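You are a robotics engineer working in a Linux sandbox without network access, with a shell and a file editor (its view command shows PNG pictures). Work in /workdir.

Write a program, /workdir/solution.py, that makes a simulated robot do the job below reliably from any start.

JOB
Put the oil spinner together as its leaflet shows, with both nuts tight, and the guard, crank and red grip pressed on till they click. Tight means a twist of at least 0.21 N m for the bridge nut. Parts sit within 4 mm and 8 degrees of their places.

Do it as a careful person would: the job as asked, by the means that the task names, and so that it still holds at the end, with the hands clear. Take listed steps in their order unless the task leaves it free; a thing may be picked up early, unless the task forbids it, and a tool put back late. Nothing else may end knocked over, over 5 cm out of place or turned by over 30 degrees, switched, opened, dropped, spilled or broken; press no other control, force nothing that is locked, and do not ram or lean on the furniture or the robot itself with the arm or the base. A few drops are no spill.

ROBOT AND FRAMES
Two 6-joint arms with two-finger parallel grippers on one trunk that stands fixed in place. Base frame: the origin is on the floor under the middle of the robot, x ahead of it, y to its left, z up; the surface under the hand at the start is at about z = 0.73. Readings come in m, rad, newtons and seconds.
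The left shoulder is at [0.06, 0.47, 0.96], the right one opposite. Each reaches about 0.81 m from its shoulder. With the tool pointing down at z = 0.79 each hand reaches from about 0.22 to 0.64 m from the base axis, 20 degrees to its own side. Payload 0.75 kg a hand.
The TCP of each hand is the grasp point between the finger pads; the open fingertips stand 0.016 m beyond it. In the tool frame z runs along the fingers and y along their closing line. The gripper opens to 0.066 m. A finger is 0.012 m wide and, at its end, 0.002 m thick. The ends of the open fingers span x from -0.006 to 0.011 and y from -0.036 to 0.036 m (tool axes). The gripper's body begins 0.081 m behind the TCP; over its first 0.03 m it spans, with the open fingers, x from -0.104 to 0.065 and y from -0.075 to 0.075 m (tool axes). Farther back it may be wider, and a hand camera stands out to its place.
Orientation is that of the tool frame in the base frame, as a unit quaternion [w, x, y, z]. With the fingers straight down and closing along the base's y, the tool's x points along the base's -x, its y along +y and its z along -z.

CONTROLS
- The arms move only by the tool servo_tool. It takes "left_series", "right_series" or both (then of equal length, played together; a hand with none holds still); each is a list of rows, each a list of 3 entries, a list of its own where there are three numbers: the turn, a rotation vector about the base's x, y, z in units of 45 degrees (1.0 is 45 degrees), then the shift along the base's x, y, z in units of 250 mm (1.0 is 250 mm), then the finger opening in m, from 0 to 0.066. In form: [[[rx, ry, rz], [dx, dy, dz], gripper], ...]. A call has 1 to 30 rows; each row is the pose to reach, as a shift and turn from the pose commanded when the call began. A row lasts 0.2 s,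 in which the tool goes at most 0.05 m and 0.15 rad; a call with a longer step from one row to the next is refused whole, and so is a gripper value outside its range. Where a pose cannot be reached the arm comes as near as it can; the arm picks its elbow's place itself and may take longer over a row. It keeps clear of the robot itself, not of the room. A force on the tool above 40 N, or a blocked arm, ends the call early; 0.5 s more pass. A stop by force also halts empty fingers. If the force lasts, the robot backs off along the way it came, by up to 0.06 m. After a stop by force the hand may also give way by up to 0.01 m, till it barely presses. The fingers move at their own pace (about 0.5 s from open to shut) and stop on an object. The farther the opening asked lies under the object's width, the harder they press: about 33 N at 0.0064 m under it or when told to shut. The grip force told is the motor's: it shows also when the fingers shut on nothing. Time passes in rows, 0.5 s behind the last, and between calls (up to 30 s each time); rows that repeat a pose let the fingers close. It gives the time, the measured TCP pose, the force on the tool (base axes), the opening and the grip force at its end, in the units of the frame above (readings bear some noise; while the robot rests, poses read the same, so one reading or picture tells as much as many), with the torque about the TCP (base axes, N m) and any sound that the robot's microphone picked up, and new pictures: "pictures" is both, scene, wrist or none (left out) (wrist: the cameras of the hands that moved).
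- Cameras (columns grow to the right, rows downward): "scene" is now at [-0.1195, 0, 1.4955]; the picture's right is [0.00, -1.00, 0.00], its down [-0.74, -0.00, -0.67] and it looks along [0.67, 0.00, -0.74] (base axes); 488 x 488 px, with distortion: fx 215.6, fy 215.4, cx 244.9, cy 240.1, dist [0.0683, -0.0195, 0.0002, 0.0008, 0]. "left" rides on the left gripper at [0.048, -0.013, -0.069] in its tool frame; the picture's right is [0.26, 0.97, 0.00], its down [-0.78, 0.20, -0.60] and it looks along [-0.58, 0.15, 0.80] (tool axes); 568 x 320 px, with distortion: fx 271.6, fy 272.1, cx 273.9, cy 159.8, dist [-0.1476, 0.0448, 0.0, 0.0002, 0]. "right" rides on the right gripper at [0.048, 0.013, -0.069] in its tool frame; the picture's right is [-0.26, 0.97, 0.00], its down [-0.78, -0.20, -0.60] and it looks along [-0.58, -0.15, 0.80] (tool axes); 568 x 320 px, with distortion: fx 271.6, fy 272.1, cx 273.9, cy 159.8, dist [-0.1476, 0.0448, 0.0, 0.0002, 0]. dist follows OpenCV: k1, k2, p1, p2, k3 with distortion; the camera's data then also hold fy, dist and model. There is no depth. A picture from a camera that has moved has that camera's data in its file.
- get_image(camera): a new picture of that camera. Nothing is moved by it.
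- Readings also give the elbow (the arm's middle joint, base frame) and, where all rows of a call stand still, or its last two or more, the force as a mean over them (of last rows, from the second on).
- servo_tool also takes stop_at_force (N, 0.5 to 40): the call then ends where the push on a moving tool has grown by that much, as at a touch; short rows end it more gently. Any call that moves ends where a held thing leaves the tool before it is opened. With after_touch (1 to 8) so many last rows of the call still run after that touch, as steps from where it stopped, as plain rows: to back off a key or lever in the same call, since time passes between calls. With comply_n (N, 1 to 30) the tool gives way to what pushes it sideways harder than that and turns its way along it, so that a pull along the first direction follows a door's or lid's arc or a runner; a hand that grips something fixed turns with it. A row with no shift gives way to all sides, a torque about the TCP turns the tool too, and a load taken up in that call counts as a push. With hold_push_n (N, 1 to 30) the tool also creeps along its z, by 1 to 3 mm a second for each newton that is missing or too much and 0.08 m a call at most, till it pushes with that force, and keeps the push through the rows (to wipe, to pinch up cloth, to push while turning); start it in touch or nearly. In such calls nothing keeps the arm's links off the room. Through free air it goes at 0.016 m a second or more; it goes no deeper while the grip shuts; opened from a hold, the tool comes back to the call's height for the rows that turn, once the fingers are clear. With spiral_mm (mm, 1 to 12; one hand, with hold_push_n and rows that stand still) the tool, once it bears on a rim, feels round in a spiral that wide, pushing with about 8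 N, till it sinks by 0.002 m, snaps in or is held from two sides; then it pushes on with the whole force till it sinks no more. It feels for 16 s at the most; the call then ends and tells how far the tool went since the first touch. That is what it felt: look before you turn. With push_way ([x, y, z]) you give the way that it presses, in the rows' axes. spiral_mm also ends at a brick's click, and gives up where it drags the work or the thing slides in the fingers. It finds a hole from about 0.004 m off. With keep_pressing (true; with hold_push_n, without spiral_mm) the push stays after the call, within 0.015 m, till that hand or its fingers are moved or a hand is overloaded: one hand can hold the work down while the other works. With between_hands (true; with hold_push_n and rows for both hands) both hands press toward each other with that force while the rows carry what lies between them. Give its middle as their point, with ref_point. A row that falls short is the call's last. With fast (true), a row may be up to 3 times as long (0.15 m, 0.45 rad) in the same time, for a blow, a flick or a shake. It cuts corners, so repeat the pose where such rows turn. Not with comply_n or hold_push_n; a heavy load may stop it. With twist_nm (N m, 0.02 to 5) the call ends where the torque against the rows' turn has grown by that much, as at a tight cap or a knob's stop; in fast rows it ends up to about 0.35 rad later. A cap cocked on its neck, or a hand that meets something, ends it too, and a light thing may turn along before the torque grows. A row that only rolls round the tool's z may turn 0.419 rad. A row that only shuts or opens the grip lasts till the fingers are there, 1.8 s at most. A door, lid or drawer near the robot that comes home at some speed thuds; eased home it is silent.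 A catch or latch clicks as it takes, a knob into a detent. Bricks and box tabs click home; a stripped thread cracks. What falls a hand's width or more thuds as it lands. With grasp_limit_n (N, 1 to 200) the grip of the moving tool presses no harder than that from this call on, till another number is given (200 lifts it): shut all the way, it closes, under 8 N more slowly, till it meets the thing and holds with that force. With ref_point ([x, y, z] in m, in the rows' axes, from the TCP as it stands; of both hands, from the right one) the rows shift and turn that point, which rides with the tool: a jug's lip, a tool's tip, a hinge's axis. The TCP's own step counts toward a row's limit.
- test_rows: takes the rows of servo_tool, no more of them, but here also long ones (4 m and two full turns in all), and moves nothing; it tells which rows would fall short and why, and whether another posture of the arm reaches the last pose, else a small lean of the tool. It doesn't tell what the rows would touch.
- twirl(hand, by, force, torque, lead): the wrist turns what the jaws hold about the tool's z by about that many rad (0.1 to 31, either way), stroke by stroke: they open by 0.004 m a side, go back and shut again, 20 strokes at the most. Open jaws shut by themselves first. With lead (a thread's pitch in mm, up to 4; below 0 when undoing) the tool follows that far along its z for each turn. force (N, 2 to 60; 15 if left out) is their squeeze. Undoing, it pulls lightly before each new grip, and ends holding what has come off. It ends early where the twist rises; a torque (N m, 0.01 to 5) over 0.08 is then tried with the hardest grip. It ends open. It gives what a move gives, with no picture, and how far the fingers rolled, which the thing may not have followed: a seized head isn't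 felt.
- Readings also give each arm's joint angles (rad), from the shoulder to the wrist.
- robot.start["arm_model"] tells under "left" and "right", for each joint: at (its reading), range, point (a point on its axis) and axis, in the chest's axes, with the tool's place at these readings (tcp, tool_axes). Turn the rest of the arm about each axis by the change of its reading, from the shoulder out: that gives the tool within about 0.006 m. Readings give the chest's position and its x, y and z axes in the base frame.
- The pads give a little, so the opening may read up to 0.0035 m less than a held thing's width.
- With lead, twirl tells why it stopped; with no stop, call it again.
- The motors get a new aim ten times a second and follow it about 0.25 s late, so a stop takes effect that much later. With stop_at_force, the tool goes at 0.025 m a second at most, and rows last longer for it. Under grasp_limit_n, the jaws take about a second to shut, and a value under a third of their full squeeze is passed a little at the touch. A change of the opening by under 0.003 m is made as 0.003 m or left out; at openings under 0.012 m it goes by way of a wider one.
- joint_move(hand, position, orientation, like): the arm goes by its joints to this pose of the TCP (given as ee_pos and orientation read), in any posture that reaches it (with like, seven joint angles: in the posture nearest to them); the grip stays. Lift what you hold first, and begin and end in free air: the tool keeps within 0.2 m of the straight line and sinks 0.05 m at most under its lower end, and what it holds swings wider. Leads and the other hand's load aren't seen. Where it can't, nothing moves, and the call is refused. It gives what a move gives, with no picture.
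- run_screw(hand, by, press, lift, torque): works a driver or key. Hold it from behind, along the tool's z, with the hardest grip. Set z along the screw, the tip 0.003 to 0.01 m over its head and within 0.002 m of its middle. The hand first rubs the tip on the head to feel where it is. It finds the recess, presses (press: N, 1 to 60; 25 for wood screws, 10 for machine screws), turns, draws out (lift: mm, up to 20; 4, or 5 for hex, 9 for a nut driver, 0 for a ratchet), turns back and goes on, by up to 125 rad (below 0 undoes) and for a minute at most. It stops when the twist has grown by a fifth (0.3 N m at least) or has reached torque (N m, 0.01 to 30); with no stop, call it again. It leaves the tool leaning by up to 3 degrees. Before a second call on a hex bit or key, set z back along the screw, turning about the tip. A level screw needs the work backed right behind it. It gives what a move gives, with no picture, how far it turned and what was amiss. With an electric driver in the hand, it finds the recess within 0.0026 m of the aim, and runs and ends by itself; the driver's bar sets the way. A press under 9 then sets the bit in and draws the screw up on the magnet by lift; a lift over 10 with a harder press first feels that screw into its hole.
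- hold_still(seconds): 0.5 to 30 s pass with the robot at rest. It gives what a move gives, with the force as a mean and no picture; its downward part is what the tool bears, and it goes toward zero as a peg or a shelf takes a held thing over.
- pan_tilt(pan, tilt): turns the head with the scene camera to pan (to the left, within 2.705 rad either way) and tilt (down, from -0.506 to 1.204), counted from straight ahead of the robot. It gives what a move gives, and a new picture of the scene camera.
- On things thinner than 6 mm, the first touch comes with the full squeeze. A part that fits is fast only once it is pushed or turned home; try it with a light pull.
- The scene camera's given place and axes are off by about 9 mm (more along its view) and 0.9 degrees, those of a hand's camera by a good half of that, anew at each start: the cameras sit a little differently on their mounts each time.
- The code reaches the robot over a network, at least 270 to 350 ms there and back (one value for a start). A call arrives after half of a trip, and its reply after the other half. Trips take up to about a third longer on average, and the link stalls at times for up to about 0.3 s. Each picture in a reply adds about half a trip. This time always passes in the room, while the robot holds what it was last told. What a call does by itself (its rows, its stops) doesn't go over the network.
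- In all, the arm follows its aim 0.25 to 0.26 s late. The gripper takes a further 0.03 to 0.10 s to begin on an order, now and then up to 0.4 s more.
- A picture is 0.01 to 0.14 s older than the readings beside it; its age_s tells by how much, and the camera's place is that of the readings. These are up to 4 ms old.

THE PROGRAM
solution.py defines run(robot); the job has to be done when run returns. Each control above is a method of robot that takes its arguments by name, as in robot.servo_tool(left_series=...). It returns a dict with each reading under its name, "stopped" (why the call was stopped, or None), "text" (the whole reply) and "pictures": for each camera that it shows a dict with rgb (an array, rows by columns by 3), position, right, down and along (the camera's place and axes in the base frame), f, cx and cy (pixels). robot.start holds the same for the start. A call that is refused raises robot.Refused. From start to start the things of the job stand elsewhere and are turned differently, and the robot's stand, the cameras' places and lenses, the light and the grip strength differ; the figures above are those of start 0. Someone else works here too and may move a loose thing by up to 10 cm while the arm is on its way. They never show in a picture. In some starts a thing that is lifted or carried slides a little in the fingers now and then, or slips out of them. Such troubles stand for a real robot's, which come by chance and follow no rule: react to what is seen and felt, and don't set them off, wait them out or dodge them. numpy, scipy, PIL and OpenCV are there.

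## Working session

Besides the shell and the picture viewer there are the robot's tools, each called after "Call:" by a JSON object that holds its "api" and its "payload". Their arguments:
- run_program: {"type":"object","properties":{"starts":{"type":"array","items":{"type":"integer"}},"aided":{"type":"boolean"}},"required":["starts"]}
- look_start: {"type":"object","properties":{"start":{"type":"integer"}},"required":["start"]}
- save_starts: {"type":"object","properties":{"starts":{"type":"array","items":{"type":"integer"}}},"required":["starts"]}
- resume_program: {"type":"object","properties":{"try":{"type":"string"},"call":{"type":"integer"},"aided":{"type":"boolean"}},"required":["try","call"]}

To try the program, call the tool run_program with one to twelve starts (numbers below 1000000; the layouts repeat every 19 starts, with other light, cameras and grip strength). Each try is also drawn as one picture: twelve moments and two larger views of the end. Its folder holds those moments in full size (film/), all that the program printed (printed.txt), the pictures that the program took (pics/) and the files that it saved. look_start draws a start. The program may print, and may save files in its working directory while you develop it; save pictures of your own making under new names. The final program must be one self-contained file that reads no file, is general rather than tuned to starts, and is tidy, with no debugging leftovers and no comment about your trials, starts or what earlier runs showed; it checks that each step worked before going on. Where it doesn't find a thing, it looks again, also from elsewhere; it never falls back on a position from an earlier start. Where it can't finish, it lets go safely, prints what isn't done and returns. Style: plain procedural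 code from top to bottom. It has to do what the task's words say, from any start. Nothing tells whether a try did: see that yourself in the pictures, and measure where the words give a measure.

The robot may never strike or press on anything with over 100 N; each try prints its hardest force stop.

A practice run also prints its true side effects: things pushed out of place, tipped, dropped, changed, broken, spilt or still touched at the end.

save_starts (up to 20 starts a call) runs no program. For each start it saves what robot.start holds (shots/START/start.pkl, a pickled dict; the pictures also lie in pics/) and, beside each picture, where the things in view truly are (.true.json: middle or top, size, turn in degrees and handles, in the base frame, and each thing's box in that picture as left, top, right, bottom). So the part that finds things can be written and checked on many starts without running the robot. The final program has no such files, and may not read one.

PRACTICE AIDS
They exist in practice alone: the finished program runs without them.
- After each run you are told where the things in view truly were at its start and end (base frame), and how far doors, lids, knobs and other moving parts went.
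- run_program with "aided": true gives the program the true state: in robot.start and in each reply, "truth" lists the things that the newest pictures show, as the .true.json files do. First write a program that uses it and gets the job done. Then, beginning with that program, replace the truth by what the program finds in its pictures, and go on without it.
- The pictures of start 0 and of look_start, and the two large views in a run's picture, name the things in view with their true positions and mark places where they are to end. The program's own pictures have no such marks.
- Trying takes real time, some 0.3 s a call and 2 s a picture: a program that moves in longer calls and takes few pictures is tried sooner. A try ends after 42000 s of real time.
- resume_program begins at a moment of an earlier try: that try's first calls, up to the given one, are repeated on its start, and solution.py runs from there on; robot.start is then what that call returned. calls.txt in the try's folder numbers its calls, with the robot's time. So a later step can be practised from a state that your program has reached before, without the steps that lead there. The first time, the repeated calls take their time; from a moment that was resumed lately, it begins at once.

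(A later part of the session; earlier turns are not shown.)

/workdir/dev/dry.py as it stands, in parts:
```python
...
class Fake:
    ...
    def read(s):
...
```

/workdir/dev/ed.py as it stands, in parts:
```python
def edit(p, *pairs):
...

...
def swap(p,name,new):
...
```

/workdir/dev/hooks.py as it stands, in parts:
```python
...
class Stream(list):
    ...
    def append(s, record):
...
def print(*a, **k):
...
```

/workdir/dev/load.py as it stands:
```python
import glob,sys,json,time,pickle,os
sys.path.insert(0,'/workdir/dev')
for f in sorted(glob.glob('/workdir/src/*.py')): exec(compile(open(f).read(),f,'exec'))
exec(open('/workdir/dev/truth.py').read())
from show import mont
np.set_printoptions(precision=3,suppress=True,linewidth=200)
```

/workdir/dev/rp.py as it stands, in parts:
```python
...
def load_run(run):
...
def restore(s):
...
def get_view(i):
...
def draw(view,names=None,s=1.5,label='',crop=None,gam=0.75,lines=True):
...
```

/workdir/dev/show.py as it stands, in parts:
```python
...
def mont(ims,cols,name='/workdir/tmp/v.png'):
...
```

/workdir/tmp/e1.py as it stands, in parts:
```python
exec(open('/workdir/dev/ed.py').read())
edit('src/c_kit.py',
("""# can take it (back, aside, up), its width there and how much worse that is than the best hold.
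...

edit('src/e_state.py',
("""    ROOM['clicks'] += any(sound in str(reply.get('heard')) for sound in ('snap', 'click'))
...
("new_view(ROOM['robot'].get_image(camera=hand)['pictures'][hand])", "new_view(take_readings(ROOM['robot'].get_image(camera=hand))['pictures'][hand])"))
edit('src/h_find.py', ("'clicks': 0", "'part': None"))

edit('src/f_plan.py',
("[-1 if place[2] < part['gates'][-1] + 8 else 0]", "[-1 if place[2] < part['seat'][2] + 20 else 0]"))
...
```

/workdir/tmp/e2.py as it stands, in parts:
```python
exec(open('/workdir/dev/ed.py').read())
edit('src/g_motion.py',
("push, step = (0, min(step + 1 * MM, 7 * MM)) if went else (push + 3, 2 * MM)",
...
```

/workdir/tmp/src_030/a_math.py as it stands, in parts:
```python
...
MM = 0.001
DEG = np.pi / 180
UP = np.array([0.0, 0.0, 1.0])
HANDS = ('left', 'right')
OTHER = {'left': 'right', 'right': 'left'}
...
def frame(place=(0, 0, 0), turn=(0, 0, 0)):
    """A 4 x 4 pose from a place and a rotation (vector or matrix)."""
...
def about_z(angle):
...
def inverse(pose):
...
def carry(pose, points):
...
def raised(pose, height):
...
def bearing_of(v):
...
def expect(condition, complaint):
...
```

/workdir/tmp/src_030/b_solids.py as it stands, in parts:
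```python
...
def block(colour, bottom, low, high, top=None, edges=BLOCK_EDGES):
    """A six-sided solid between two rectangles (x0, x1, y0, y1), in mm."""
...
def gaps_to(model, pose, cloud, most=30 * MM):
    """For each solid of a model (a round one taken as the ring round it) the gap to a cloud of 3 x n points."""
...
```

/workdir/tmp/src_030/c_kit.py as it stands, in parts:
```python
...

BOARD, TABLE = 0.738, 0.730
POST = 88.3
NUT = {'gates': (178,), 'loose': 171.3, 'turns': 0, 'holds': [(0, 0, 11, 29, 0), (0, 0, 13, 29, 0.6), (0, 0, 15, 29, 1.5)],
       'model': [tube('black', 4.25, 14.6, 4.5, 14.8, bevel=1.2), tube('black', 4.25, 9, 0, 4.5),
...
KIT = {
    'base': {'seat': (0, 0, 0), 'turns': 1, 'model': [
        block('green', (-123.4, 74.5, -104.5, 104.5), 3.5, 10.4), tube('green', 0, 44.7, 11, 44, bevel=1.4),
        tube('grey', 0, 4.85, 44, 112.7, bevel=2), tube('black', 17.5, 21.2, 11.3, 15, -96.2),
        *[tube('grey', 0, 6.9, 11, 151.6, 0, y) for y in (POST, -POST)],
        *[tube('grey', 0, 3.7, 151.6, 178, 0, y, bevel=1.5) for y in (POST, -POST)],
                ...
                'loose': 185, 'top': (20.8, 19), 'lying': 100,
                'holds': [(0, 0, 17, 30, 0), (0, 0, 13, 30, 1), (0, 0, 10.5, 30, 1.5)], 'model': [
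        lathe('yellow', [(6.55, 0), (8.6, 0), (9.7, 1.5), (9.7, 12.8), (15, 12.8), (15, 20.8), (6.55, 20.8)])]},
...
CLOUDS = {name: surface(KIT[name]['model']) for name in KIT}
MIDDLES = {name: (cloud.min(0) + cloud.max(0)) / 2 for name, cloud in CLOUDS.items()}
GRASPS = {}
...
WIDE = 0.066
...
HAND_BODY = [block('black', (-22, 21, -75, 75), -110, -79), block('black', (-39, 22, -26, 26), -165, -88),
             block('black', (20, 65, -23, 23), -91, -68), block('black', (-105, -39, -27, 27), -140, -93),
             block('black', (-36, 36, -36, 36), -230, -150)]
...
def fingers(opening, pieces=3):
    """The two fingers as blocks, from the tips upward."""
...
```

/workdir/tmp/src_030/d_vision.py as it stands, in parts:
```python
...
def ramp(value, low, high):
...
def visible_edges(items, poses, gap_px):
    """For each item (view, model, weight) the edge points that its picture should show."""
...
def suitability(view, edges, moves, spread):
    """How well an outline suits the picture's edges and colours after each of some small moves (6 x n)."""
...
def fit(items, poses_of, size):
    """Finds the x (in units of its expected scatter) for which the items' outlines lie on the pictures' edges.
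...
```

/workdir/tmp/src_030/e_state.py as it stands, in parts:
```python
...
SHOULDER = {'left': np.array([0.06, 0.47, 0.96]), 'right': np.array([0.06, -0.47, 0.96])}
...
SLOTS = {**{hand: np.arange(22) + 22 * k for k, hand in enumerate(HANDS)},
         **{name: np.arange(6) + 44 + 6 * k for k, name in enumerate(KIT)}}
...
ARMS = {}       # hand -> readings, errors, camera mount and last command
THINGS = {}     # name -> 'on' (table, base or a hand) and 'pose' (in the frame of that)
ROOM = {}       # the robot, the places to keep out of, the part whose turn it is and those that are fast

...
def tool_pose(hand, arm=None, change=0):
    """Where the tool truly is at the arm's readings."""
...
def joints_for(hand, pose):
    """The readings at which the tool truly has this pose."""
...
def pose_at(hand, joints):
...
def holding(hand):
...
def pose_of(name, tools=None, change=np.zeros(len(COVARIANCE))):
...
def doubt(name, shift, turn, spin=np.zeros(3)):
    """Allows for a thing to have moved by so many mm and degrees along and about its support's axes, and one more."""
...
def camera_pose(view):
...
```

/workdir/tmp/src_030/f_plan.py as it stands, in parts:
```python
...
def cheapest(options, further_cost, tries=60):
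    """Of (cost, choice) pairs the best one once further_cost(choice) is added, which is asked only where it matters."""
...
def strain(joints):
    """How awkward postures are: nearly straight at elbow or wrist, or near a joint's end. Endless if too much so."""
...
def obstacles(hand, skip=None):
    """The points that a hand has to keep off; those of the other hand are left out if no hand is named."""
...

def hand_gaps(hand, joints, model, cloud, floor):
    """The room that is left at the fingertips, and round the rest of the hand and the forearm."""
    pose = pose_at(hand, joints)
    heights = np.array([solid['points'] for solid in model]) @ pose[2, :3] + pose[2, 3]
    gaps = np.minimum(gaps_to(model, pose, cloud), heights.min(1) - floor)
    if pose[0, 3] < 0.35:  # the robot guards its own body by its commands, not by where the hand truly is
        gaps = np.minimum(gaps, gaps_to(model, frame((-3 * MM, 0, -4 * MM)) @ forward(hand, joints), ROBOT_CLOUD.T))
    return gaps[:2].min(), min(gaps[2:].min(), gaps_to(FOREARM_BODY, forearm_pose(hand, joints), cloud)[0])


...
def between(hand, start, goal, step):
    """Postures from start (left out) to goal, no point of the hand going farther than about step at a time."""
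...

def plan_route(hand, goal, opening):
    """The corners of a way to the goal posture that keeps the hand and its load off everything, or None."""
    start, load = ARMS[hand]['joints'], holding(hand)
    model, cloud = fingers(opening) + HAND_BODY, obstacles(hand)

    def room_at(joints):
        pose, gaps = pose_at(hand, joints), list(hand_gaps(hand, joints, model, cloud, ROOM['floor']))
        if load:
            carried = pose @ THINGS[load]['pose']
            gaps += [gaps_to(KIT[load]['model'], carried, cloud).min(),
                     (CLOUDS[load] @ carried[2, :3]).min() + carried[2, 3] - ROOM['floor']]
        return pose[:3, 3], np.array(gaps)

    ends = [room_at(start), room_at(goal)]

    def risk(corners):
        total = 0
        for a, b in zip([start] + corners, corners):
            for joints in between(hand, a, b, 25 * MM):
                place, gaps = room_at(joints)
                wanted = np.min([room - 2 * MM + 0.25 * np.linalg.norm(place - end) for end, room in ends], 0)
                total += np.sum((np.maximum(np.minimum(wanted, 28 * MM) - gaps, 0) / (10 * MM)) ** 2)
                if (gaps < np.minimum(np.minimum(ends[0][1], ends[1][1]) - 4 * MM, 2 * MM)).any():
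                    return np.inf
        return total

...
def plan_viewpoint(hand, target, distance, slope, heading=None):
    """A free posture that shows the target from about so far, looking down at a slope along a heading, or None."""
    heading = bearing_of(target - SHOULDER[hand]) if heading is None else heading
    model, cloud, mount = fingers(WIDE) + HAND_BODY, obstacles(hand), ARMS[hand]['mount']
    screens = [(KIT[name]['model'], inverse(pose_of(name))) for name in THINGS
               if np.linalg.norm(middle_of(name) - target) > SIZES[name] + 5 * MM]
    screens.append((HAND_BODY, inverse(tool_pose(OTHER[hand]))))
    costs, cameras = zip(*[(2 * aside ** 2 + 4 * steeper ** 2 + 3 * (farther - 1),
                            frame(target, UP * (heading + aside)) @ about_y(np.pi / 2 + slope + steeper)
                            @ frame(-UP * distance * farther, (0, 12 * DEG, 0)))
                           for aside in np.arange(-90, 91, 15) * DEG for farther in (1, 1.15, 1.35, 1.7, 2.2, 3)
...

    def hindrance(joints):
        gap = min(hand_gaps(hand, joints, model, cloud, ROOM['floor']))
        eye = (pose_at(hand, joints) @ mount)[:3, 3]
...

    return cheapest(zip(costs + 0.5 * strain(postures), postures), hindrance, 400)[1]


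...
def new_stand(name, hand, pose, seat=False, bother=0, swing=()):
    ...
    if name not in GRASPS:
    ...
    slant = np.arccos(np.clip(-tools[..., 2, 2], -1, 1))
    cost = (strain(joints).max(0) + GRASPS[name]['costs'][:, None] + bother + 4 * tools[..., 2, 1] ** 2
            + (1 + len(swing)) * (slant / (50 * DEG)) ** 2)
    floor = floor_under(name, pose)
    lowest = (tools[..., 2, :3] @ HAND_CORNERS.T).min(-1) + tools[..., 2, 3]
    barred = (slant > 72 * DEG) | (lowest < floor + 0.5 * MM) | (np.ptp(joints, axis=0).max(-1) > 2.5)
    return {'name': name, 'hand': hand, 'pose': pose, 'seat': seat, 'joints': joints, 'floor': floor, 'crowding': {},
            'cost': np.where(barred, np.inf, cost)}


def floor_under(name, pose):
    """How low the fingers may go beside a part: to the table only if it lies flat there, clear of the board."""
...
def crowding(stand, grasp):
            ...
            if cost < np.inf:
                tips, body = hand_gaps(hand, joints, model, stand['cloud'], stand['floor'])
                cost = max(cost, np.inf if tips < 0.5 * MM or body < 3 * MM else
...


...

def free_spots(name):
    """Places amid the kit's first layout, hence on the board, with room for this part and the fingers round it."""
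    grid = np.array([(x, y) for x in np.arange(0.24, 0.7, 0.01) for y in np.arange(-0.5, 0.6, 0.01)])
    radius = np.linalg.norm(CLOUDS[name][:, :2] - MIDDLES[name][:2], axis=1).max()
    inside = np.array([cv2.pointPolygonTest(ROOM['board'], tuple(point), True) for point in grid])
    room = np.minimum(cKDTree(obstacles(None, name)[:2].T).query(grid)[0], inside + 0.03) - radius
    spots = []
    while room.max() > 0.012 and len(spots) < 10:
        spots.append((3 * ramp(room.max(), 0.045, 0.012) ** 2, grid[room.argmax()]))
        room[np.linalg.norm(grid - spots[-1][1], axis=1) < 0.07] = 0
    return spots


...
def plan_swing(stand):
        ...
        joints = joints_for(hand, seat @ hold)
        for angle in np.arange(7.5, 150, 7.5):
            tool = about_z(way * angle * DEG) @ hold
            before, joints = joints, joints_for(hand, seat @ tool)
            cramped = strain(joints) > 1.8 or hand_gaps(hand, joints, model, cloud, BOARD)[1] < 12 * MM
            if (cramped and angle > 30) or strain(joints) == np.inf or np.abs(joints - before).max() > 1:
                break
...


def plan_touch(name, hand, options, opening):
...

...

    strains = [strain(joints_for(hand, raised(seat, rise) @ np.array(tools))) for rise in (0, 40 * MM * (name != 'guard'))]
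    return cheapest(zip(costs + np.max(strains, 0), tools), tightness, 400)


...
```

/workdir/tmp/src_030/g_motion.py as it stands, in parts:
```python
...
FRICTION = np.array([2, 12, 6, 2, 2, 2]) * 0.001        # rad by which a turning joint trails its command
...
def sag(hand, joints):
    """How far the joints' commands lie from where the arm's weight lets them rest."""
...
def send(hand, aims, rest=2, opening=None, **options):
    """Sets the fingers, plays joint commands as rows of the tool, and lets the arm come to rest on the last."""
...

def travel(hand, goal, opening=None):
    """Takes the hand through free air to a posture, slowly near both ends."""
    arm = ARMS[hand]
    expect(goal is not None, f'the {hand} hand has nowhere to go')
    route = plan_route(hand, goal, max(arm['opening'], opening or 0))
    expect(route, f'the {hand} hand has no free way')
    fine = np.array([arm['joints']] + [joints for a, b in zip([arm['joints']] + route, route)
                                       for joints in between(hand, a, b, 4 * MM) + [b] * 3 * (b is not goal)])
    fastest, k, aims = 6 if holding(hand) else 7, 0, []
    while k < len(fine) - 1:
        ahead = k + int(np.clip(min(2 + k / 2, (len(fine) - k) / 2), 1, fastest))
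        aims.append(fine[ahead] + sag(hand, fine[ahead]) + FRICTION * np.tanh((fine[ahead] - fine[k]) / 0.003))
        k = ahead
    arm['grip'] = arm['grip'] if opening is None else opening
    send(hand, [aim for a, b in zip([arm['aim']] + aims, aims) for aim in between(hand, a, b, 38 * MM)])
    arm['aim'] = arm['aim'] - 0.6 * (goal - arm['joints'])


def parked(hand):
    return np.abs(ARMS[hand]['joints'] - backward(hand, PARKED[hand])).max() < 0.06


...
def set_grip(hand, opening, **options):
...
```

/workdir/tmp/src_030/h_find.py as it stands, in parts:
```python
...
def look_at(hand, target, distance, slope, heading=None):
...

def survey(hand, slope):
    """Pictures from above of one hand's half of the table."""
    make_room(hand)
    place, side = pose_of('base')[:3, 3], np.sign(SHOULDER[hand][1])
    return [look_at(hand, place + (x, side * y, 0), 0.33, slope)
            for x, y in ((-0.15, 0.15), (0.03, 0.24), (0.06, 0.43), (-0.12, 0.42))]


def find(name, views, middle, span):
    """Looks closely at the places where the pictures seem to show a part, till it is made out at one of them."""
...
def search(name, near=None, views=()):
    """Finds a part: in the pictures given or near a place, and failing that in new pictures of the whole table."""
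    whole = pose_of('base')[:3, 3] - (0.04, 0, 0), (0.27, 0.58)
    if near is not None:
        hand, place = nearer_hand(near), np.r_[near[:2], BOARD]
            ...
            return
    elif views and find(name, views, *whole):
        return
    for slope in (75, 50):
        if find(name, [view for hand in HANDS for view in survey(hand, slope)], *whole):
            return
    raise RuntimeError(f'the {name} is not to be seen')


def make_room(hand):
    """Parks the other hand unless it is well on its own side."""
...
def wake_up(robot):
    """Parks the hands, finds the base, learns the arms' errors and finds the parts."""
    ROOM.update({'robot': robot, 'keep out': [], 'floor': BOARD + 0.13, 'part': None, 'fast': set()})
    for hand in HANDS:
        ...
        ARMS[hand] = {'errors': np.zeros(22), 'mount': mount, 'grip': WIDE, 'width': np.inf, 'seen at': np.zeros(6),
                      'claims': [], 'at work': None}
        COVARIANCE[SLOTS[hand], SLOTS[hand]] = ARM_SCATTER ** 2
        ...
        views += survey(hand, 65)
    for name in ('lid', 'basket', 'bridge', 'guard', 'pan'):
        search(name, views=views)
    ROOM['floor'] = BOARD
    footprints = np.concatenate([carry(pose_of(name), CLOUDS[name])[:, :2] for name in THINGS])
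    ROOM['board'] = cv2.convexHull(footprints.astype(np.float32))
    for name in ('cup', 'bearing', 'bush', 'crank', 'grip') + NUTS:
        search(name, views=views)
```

```bash
cd /workdir && cat > tmp/e31.py <<'E'
exec(open('/workdir/dev/ed.py').read())
# ---- kit
edit('src/c_kit.py',
("BOARD, TABLE = 0.738, 0.730\n", "BOARD, TABLE = 0.738, 0.730\nWORK_BOARD = block('grey', (-165, 165, -430, 430), -8, 0)\n"),
("""'holds': [(0, 0, 17, 30, 0), (0, 0, 13, 30, 1), (0, 0, 10.5, 30, 1.5)], 'model': [""",
 """'holds': [(0, 0, 17, 30, 0), (0, 0, 13, 30, 1), (0, 0, 10.5, 30, 1.5), (3, 0, 17, 30, 2), (-3, 0, 17, 30, 2)],
                'model': ["""))
# ---- state
edit('src/e_state.py',
("# the robot, the places to keep out of, the part whose turn it is and those that are fast",
 "# the robot, the board, the places to keep out of, the part whose turn it is and those that are fast"))
open('/workdir/src/e_state.py','a').write('''

def observe_turn(views, name, span):
    """Finds within a span of degrees how a part is turned, from the spout or arm that stands out from its hub."""
    model, turns = KIT[name]['model'], np.arange(-span, span + 1)
    key = [solid for solid in model if 'points' in solid or solid['at'].any()]
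    suited, amount = np.zeros(len(turns)), np.full(len(turns), 15.0)
    for view in views:
        eye, other = inverse(camera_pose(view)), OTHER[view['hand']]
        items = [(view, key, 1), (view, model[:1], 0), (view, fingers(view['arms'][other]['opening']) + HAND_BODY, 0)]
        for k, turn in enumerate(turns):
            pose = eye @ pose_of(name) @ about_z(turn * DEG)
            edges = visible_edges(items, [pose, pose, eye @ tool_pose(other, view['arms'][other])], 1.5)[0]
            suited[k] += suitability(view, edges, np.zeros((6, 1)), 1)[0]
            amount[k] += edges['weight'].sum()
    scores = suited / amount + 0.04 * (turns == 0)
    if scores.max() > 0.27:
        THINGS[name]['pose'] = THINGS[name]['pose'] @ about_z(turns[scores.argmax()] * DEG)
    doubt(name, 0, 0, THINGS[name]['pose'][:3, 2] * 1.5)
''')
# ---- plan
edit('src/f_plan.py',
("""def hand_gaps(hand, joints, model, cloud, floor):
    \"\"\"The room that is left at the fingertips, and round the rest of the hand and the forearm.\"\"\"
    pose = pose_at(hand, joints)
    heights = np.array([solid['points'] for solid in model]) @ pose[2, :3] + pose[2, 3]
    gaps = np.minimum(gaps_to(model, pose, cloud), heights.min(1) - floor)
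""", """def qualms(hand, joints):
    \"\"\"The cost of postures like those in which the present part has given trouble.\"\"\"
    return sum(1.5 * np.exp(-((joints - other) ** 2).sum(-1) / 0.25) for other in ARMS[hand]['troubles'])


def beyond_board(points):
    return (np.abs(carry(inverse(ROOM['board']), points)) - WORK_BOARD['bounds'][1])[..., :2].max(-1)


def ground_under(points, margin=5 * MM):
    \"\"\"The level of the board near points, or else of the table, with headroom for parts that are not found yet.\"\"\"
    return np.where(beyond_board(points) < margin, BOARD, TABLE) + ROOM['headroom']


def hand_gaps(hand, joints, model, cloud):
    \"\"\"The room that is left at the fingertips, and round the rest of the hand and the forearm.\"\"\"
    pose = pose_at(hand, joints)
    corners = carry(pose, [solid['points'] for solid in model])
    edges = np.linspace(corners[:, :4], corners[:, 4:], 6)
    gaps = np.minimum(gaps_to(model, pose, cloud), (edges[..., 2] - ground_under(edges)).min((0, 2)))
"""),
("def plan_route(hand, goal, opening):", "def plan_route(hand, goal):"),
("""    model, cloud = fingers(opening) + HAND_BODY, obstacles(hand)

    def room_at(joints):
        pose, gaps = pose_at(hand, joints), list(hand_gaps(hand, joints, model, cloud, ROOM['floor']))
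""", """    model, cloud = fingers(ARMS[hand]['opening']) + HAND_BODY, obstacles(hand)

    def room_at(joints):
        pose, gaps = pose_at(hand, joints), list(hand_gaps(hand, joints, model, cloud))
"""),
("carried[2, 3] - ROOM['floor']]", "carried[2, 3] - BOARD]"),
("between(hand, a, b, 25 * MM):", "between(hand, a, b, 15 * MM):"),
("""    model, cloud, mount = fingers(WIDE) + HAND_BODY, obstacles(hand), ARMS[hand]['mount']
""", """    model, cloud, mount = fingers(WIDE) + fingers(0) + HAND_BODY, obstacles(hand), ARMS[hand]['mount']
"""),
("gap = min(hand_gaps(hand, joints, model, cloud, ROOM['floor']))", "gap = min(hand_gaps(hand, joints, model, cloud))"),
("zip(costs + 0.5 * strain(postures), postures)", "zip(costs + 0.5 * strain(postures) + 0.5 * qualms(hand, postures), postures)"),
("""    cost = (strain(joints).max(0) + GRASPS[name]['costs'][:, None] + bother + 4 * tools[..., 2, 1] ** 2
            + (1 + len(swing)) * (slant / (50 * DEG)) ** 2)
    floor = floor_under(name, pose)
""", """    cost = (strain(joints).max(0) + qualms(hand, joints[0]) + GRASPS[name]['costs'][:, None] + bother
            + 4 * tools[..., 2, 1] ** 2 + (1 + len(swing)) * (slant / (50 * DEG)) ** 2)
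    floor = ground_under(tools[..., :3, 3], -20 * MM)
"""),
("'joints': joints, 'floor': floor, 'crowding': {},", "'joints': joints, 'crowding': {},"),
("stand['cloud'], stand['floor'])", "stand['cloud'])"),
("hand_gaps(hand, joints, model, cloud, BOARD)[1]", "hand_gaps(hand, joints, model, cloud)[1]"),
("model, cloud, BOARD)\n        return 9", "model, cloud)\n        return 9"),
("for angle in np.arange(7.5, 150, 7.5):", "for angle in np.arange(7.5, 91, 7.5):"),
("""    strains = [strain(joints_for(hand, raised(seat, rise) @ np.array(tools))) for rise in (0, 40 * MM * (name != 'guard'))]
    return cheapest(zip(costs + np.max(strains, 0), tools), tightness, 400)
""", """    postures = joints_for(hand, np.array([raised(seat, rise) @ tools for rise in (0, 40 * MM * (name != 'guard'))]))
    return cheapest(zip(costs + strain(postures).max(0) + qualms(hand, postures[0]), tools), tightness, 400)
"""))
swap('src/f_plan.py','floor_under','')
swap('src/f_plan.py','free_spots','''
def free_spots(name):
    """Places on the board, but not at its ends, with room for this part and the fingers round it."""
    grid = carry(ROOM['board'], [(x * MM, y * MM, 0) for x in range(-150, 151, 10) for y in range(-330, 331, 10)])
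    radius = np.linalg.norm(CLOUDS[name][:, :2] - MIDDLES[name][:2], axis=1).max()
    room = np.minimum(cKDTree(obstacles(None, name)[:2].T).query(grid[:, :2])[0], 10 * MM - beyond_board(grid)) - radius
    spots = []
    while room.max() > 12 * MM and len(spots) < 12:
        spots.append((3 * ramp(room.max(), 45 * MM, 12 * MM) ** 2, grid[room.argmax()]))
        room[np.linalg.norm(grid - spots[-1][1], axis=1) < 70 * MM] = 0
    return spots
''')
# ---- motion
swap('src/g_motion.py','travel','''
def travel(hand, goal, opening=None):
    """Takes the hand through free air to a posture, slowly near both ends. The fingers narrow before, or widen after."""
    arm = ARMS[hand]
    expect(goal is not None, f'the {hand} hand has nowhere to go')
    if opening is not None and opening < arm['grip']:
        set_grip(hand, opening)
    arm['goal'], route = goal, plan_route(hand, goal)
    expect(route, f'the {hand} hand has no free way')
    fine = np.array([arm['joints']] + [joints for a, b in zip([arm['joints']] + route, route)
                                       for joints in between(hand, a, b, 4 * MM) + [b] * 3 * (b is not goal)])
    fastest, k, aims = 6 if holding(hand) else 7, 0, []
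    while k < len(fine) - 1:
        ahead = k + int(np.clip(min(2 + k / 2, (len(fine) - k) / 2), 1, fastest))
        aims.append(fine[ahead] + sag(hand, fine[ahead]) + FRICTION * np.tanh((fine[ahead] - fine[k]) / 0.003))
        k = ahead
    send(hand, [aim for a, b in zip([arm['aim']] + aims, aims) for aim in between(hand, a, b, 38 * MM)])
    arm['aim'] = arm['aim'] - 0.6 * (goal - arm['joints'])
    if opening is not None and opening > arm['grip']:
        set_grip(hand, opening)
''')
# ---- find
edit('src/h_find.py',
("""def survey(hand, slope):
    \"\"\"Pictures from above of one hand's half of the table.\"\"\"
    make_room(hand)
    place, side = pose_of('base')[:3, 3], np.sign(SHOULDER[hand][1])
    return [look_at(hand, place + (x, side * y, 0), 0.33, slope)
            for x, y in ((-0.15, 0.15), (0.03, 0.24), (0.06, 0.43), (-0.12, 0.42))]
""", """def survey(hand, slope, ahead=0):
    \"\"\"Pictures from above of one hand's half of the table, beside the base or farther ahead.\"\"\"
    make_room(hand)
    place, side = pose_of('base')[:3, 3], np.sign(SHOULDER[hand][1])
    return [look_at(hand, place + (x + ahead, side * y, 0), 0.33, slope)
            for x, y in ((-0.15, 0.15), (0.03, 0.24), (0.06, 0.43), (-0.12, 0.42))]


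def fit_board(views):
    \"\"\"Finds the edges of the board, on which the base stands.\"\"\"
    def board(x):
        return pose_of('base') @ frame(np.r_[15 * x[:2] - (75, 0), 0] * MM, UP * x[2] * 2 * DEG)
    eyes = [inverse(camera_pose(view)) for view in views]
    ROOM['board'] = board(fit([(view, [WORK_BOARD], 1) for view in views], lambda x: eyes @ board(x), 3)[0])
"""),
("""    whole = pose_of('base')[:3, 3] - (0.04, 0, 0), (0.27, 0.58)
""", """    middle, span = pose_of('base')[:3, 3] - (0.04, 0, 0), (0.27, 0.58)
"""),
("""    elif views and find(name, views, *whole):
        return
    for slope in (75, 50):
        if find(name, [view for hand in HANDS for view in survey(hand, slope)], *whole):
""", """    elif views and find(name, views, middle, span):
        return
    for slope, ahead in ((75, 0), (50, 0.22), (50, 0)):
        if find(name, [view for hand in HANDS for view in survey(hand, slope, ahead)], middle + (ahead, 0, 0), span):
"""),
("""'keep out': [], 'floor': BOARD + 0.13, 'part': None""", """'keep out': [], 'board': np.eye(4), 'headroom': 0.14, 'part': None"""),
("""'claims': [], 'at work': None}""", """'claims': [], 'troubles': [], 'at work': None}"""),
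("""    for name in ('lid', 'basket', 'bridge', 'guard', 'pan'):
        search(name, views=views)
    ROOM['floor'] = BOARD
    footprints = np.concatenate([carry(pose_of(name), CLOUDS[name])[:, :2] for name in THINGS])
    ROOM['board'] = cv2.convexHull(footprints.astype(np.float32))
""", """    fit_board(views)
    for name in ('lid', 'basket', 'bridge', 'guard', 'pan'):
        search(name, views=views)
    ROOM['headroom'] = 0
"""))
E
python tmp/e31.py && cat > tmp/bd.py <<'E'
import sys; sys.path.insert(0,'/workdir/dev')
exec(open('/workdir/dev/rp.py').read().split("if __name__")[0])
for run in sys.argv[1:]:
    load_run(run)
    o=[o for o in D['obs'] if o['f']=='spot' and o['names']==['lid']][0]; restore(o['before'])
    views=[get_view(v) for v in o['views']]; t=time.time(); fit_board(views)
    rel=inverse(pose_of('base'))@ROOM['board']
    tb=[t for v in views for t in v['things'] or [] if 'work board' in t['name']]; tl=[t for v in views for t in v['things'] or [] if 'spinner leaflet' in t['name']]
    print(run,rel[:3,3]*1000,round(bearing_of(rel[:3,0])/DEG,2),f'{time.time()-t:.1f}s',pose_of('base')[:2,3]*1000,tb[0]['name'],tb[0]['centre'],tl[0]['centre'],tl[0]['size'])
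E
export OMP_NUM_THREADS=1; python tmp/bd.py 30_57 30_58 30_59 30_60 29_42 29_53 > tmp/o1 2>&1 & python tmp/bd.py 30_63 30_64 30_69 30_75 29_43 29_45 > tmp/o2 2>&1; wait; cat tmp/o1 tmp/o2
```

```text
30_57 [-75.2  -0.4   0. ] -0.13 3.4s [431.6  16. ] beige work board [0.358, 0.02, 0.738] [0.662, 0.054, 0.863] [0.42, 0.193, 0.265]
30_58 [-74.6   1.8  -0. ] -0.07 2.7s [484.6  72.4] beige work board [0.408, 0.07, 0.738] [0.714, 0.081, 0.863] [0.42, 0.193, 0.265]
30_59 [-75.2   0.1   0. ] -0.09 2.5s [581.8  21.4] beige work board [0.508, 0.02, 0.738] [0.802, -0.028, 0.863] [0.42, 0.193, 0.265]
30_60 [-75.3  -0.4  -0. ] -0.09 2.4s [437.1 120.3] beige work board [0.358, 0.12, 0.738] [0.65, 0.132, 0.863] [0.42, 0.193, 0.265]
29_42 [-75.2  -0.4   0. ] -0.05 2.2s [480.1 -28.1] beige work board [0.408, -0.03, 0.738] [0.711, 0.038, 0.863] [0.42, 0.193, 0.265]
29_53 [-75.3   0.3   0. ] -0.02 2.6s [534.7 -33.7] beige work board [0.458, -0.03, 0.738] [0.755, -0.106, 0.863] [0.42, 0.193, 0.265]
30_63 [-75.5  -0.5   0. ] -0.1 3.1s [536.4  73.1] beige work board [0.458, 0.07, 0.738] [0.766, 0.107, 0.863] [0.42, 0.193, 0.265]
30_64 [-74.8   0.6  -0. ] -0.01 2.6s [580.6 122.8] beige work board [0.508, 0.12, 0.738] [0.807, 0.194, 0.863] [0.42, 0.193, 0.265]
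30_69 [-75.2   0.8   0. ] -0.11 2.5s [587.2  20.2] beige work board [0.508, 0.02, 0.738] [0.817, -0.03, 0.863] [0.42, 0.193, 0.265]
30_75 [-74.4  -0.1   0. ] -0.02 2.4s [584.8 -29.5] beige work board [0.508, -0.03, 0.738] [0.812, 0.003, 0.863] [0.42, 0.193, 0.265]
29_43 [-75.6   0.3  -0. ] -0.06 2.2s [430.7 -29.8] beige work board [0.358, -0.03, 0.738] [0.658, -0.076, 0.863] [0.42, 0.193, 0.265]
29_45 [-74.9  -0.2   0. ] 0.07 2.6s [579.7 122.1] beige work board [0.508, 0.12, 0.738] [0.807, 0.194, 0.863] [0.42, 0.193, 0.265]
```

```bash
cd /workdir && cat > tmp/lf.py <<'E'
import sys; sys.path.insert(0,'/workdir/dev')
exec(open('/workdir/dev/rp.py').read().split("if __name__")[0])
LEAF=block('white',(0,2,-210,210),-7,257,(86,88,-210,210))
ims=[]
for run in sys.argv[1:]:
    load_run(run)
    o=[o for o in D['obs'] if o['f']=='spot' and o['names']==['lid']][0]; restore(o['before'])
    views=[get_view(v) for v in o['views']]; t=time.time()
    def pose(x): return pose_of('base')@frame(np.r_[x[:2]*(8,50)+(131,0),0]*MM,UP*x[2]*2*DEG)
    eyes=[inverse(camera_pose(v)) for v in views]
    x,_,m=fit([(v,[LEAF],1) for v in views],lambda x: eyes@pose(x),3)
    rel=inverse(pose_of('base'))@pose(x)
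    tb=[t for v in views for t in v['things'] or [] if 'work board' in t['name']][0]; tl=[t for v in views for t in v['things'] or [] if 'spinner leaflet' in t['name']][0]
    print(run,rel[:2,3]*1000,round(bearing_of(rel[:3,0])/DEG,2),'true',(np.subtract(tl['centre'],tb['centre'])[:2]-(0.075+0.0965,0))*1000,tl['yaw'],np.round(100*m.sum(0)[1:]/m.sum(0)[0]))
    if run=='30_57':
        KIT['leaf']={'model':[LEAF]}; MIDDLES['leaf']=np.zeros(3); SLOTS['leaf']=SLOTS['cup']; THINGS['leaf']={'on':'table','pose':pose(x)}
        mont([draw(views[k],['leaf'],1.2) for k in (1,5,11,15)],2)
E
export OMP_NUM_THREADS=1; python tmp/lf.py 30_57 30_58 30_59 30_60 29_42 29_53 > tmp/o1 2>&1 & python tmp/lf.py 30_63 30_64 30_69 30_75 29_43 29_45 > tmp/o2 2>&1; wait; cat tmp/o1 tmp/o2
```

```text
30_57 [136.5  35.7] -0.93 true [132.5  34. ] -91.0 [75. 98.]
30_58 [138.6  13.6] -1.72 true [134.5  11. ] -92.0 [74. 96.]
30_59 [126.3 -44.7] -2.23 true [122.5 -48. ] -92.0 [79. 97.]
30_60 [124.1  12. ] -0.58 true [120.5  12. ] -90.0 [72. 97.]
29_42 [127.   -9.7] -5.75 true [131.5  68. ] -96.0 [59. 96.]
29_53 [122.9  24.5] 3.22 true [125.5 -76. ] -87.0 [57. 94.]
30_63 [140.3  33.4] 2.19 true [136.5  37. ] -88.0 [72. 99.]
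30_64 [94.1 -9.7] 0.3 true [127.5  74. ] -94.0 [46. 77.]
30_69 [141.4 -43.8] -4.04 true [137.5 -50. ] -94.0 [72. 99.]
30_75 [137.5  32.9] 0.32 true [132.5  33. ] -90.0 [74. 99.]
29_43 [ 92.  -53.5] -0.09 true [128.5 -46. ] -85.0 [56. 90.]
29_45 [ 93. -10.] 0.73 true [127.5  74. ] -94.0 [45. 81.]
```

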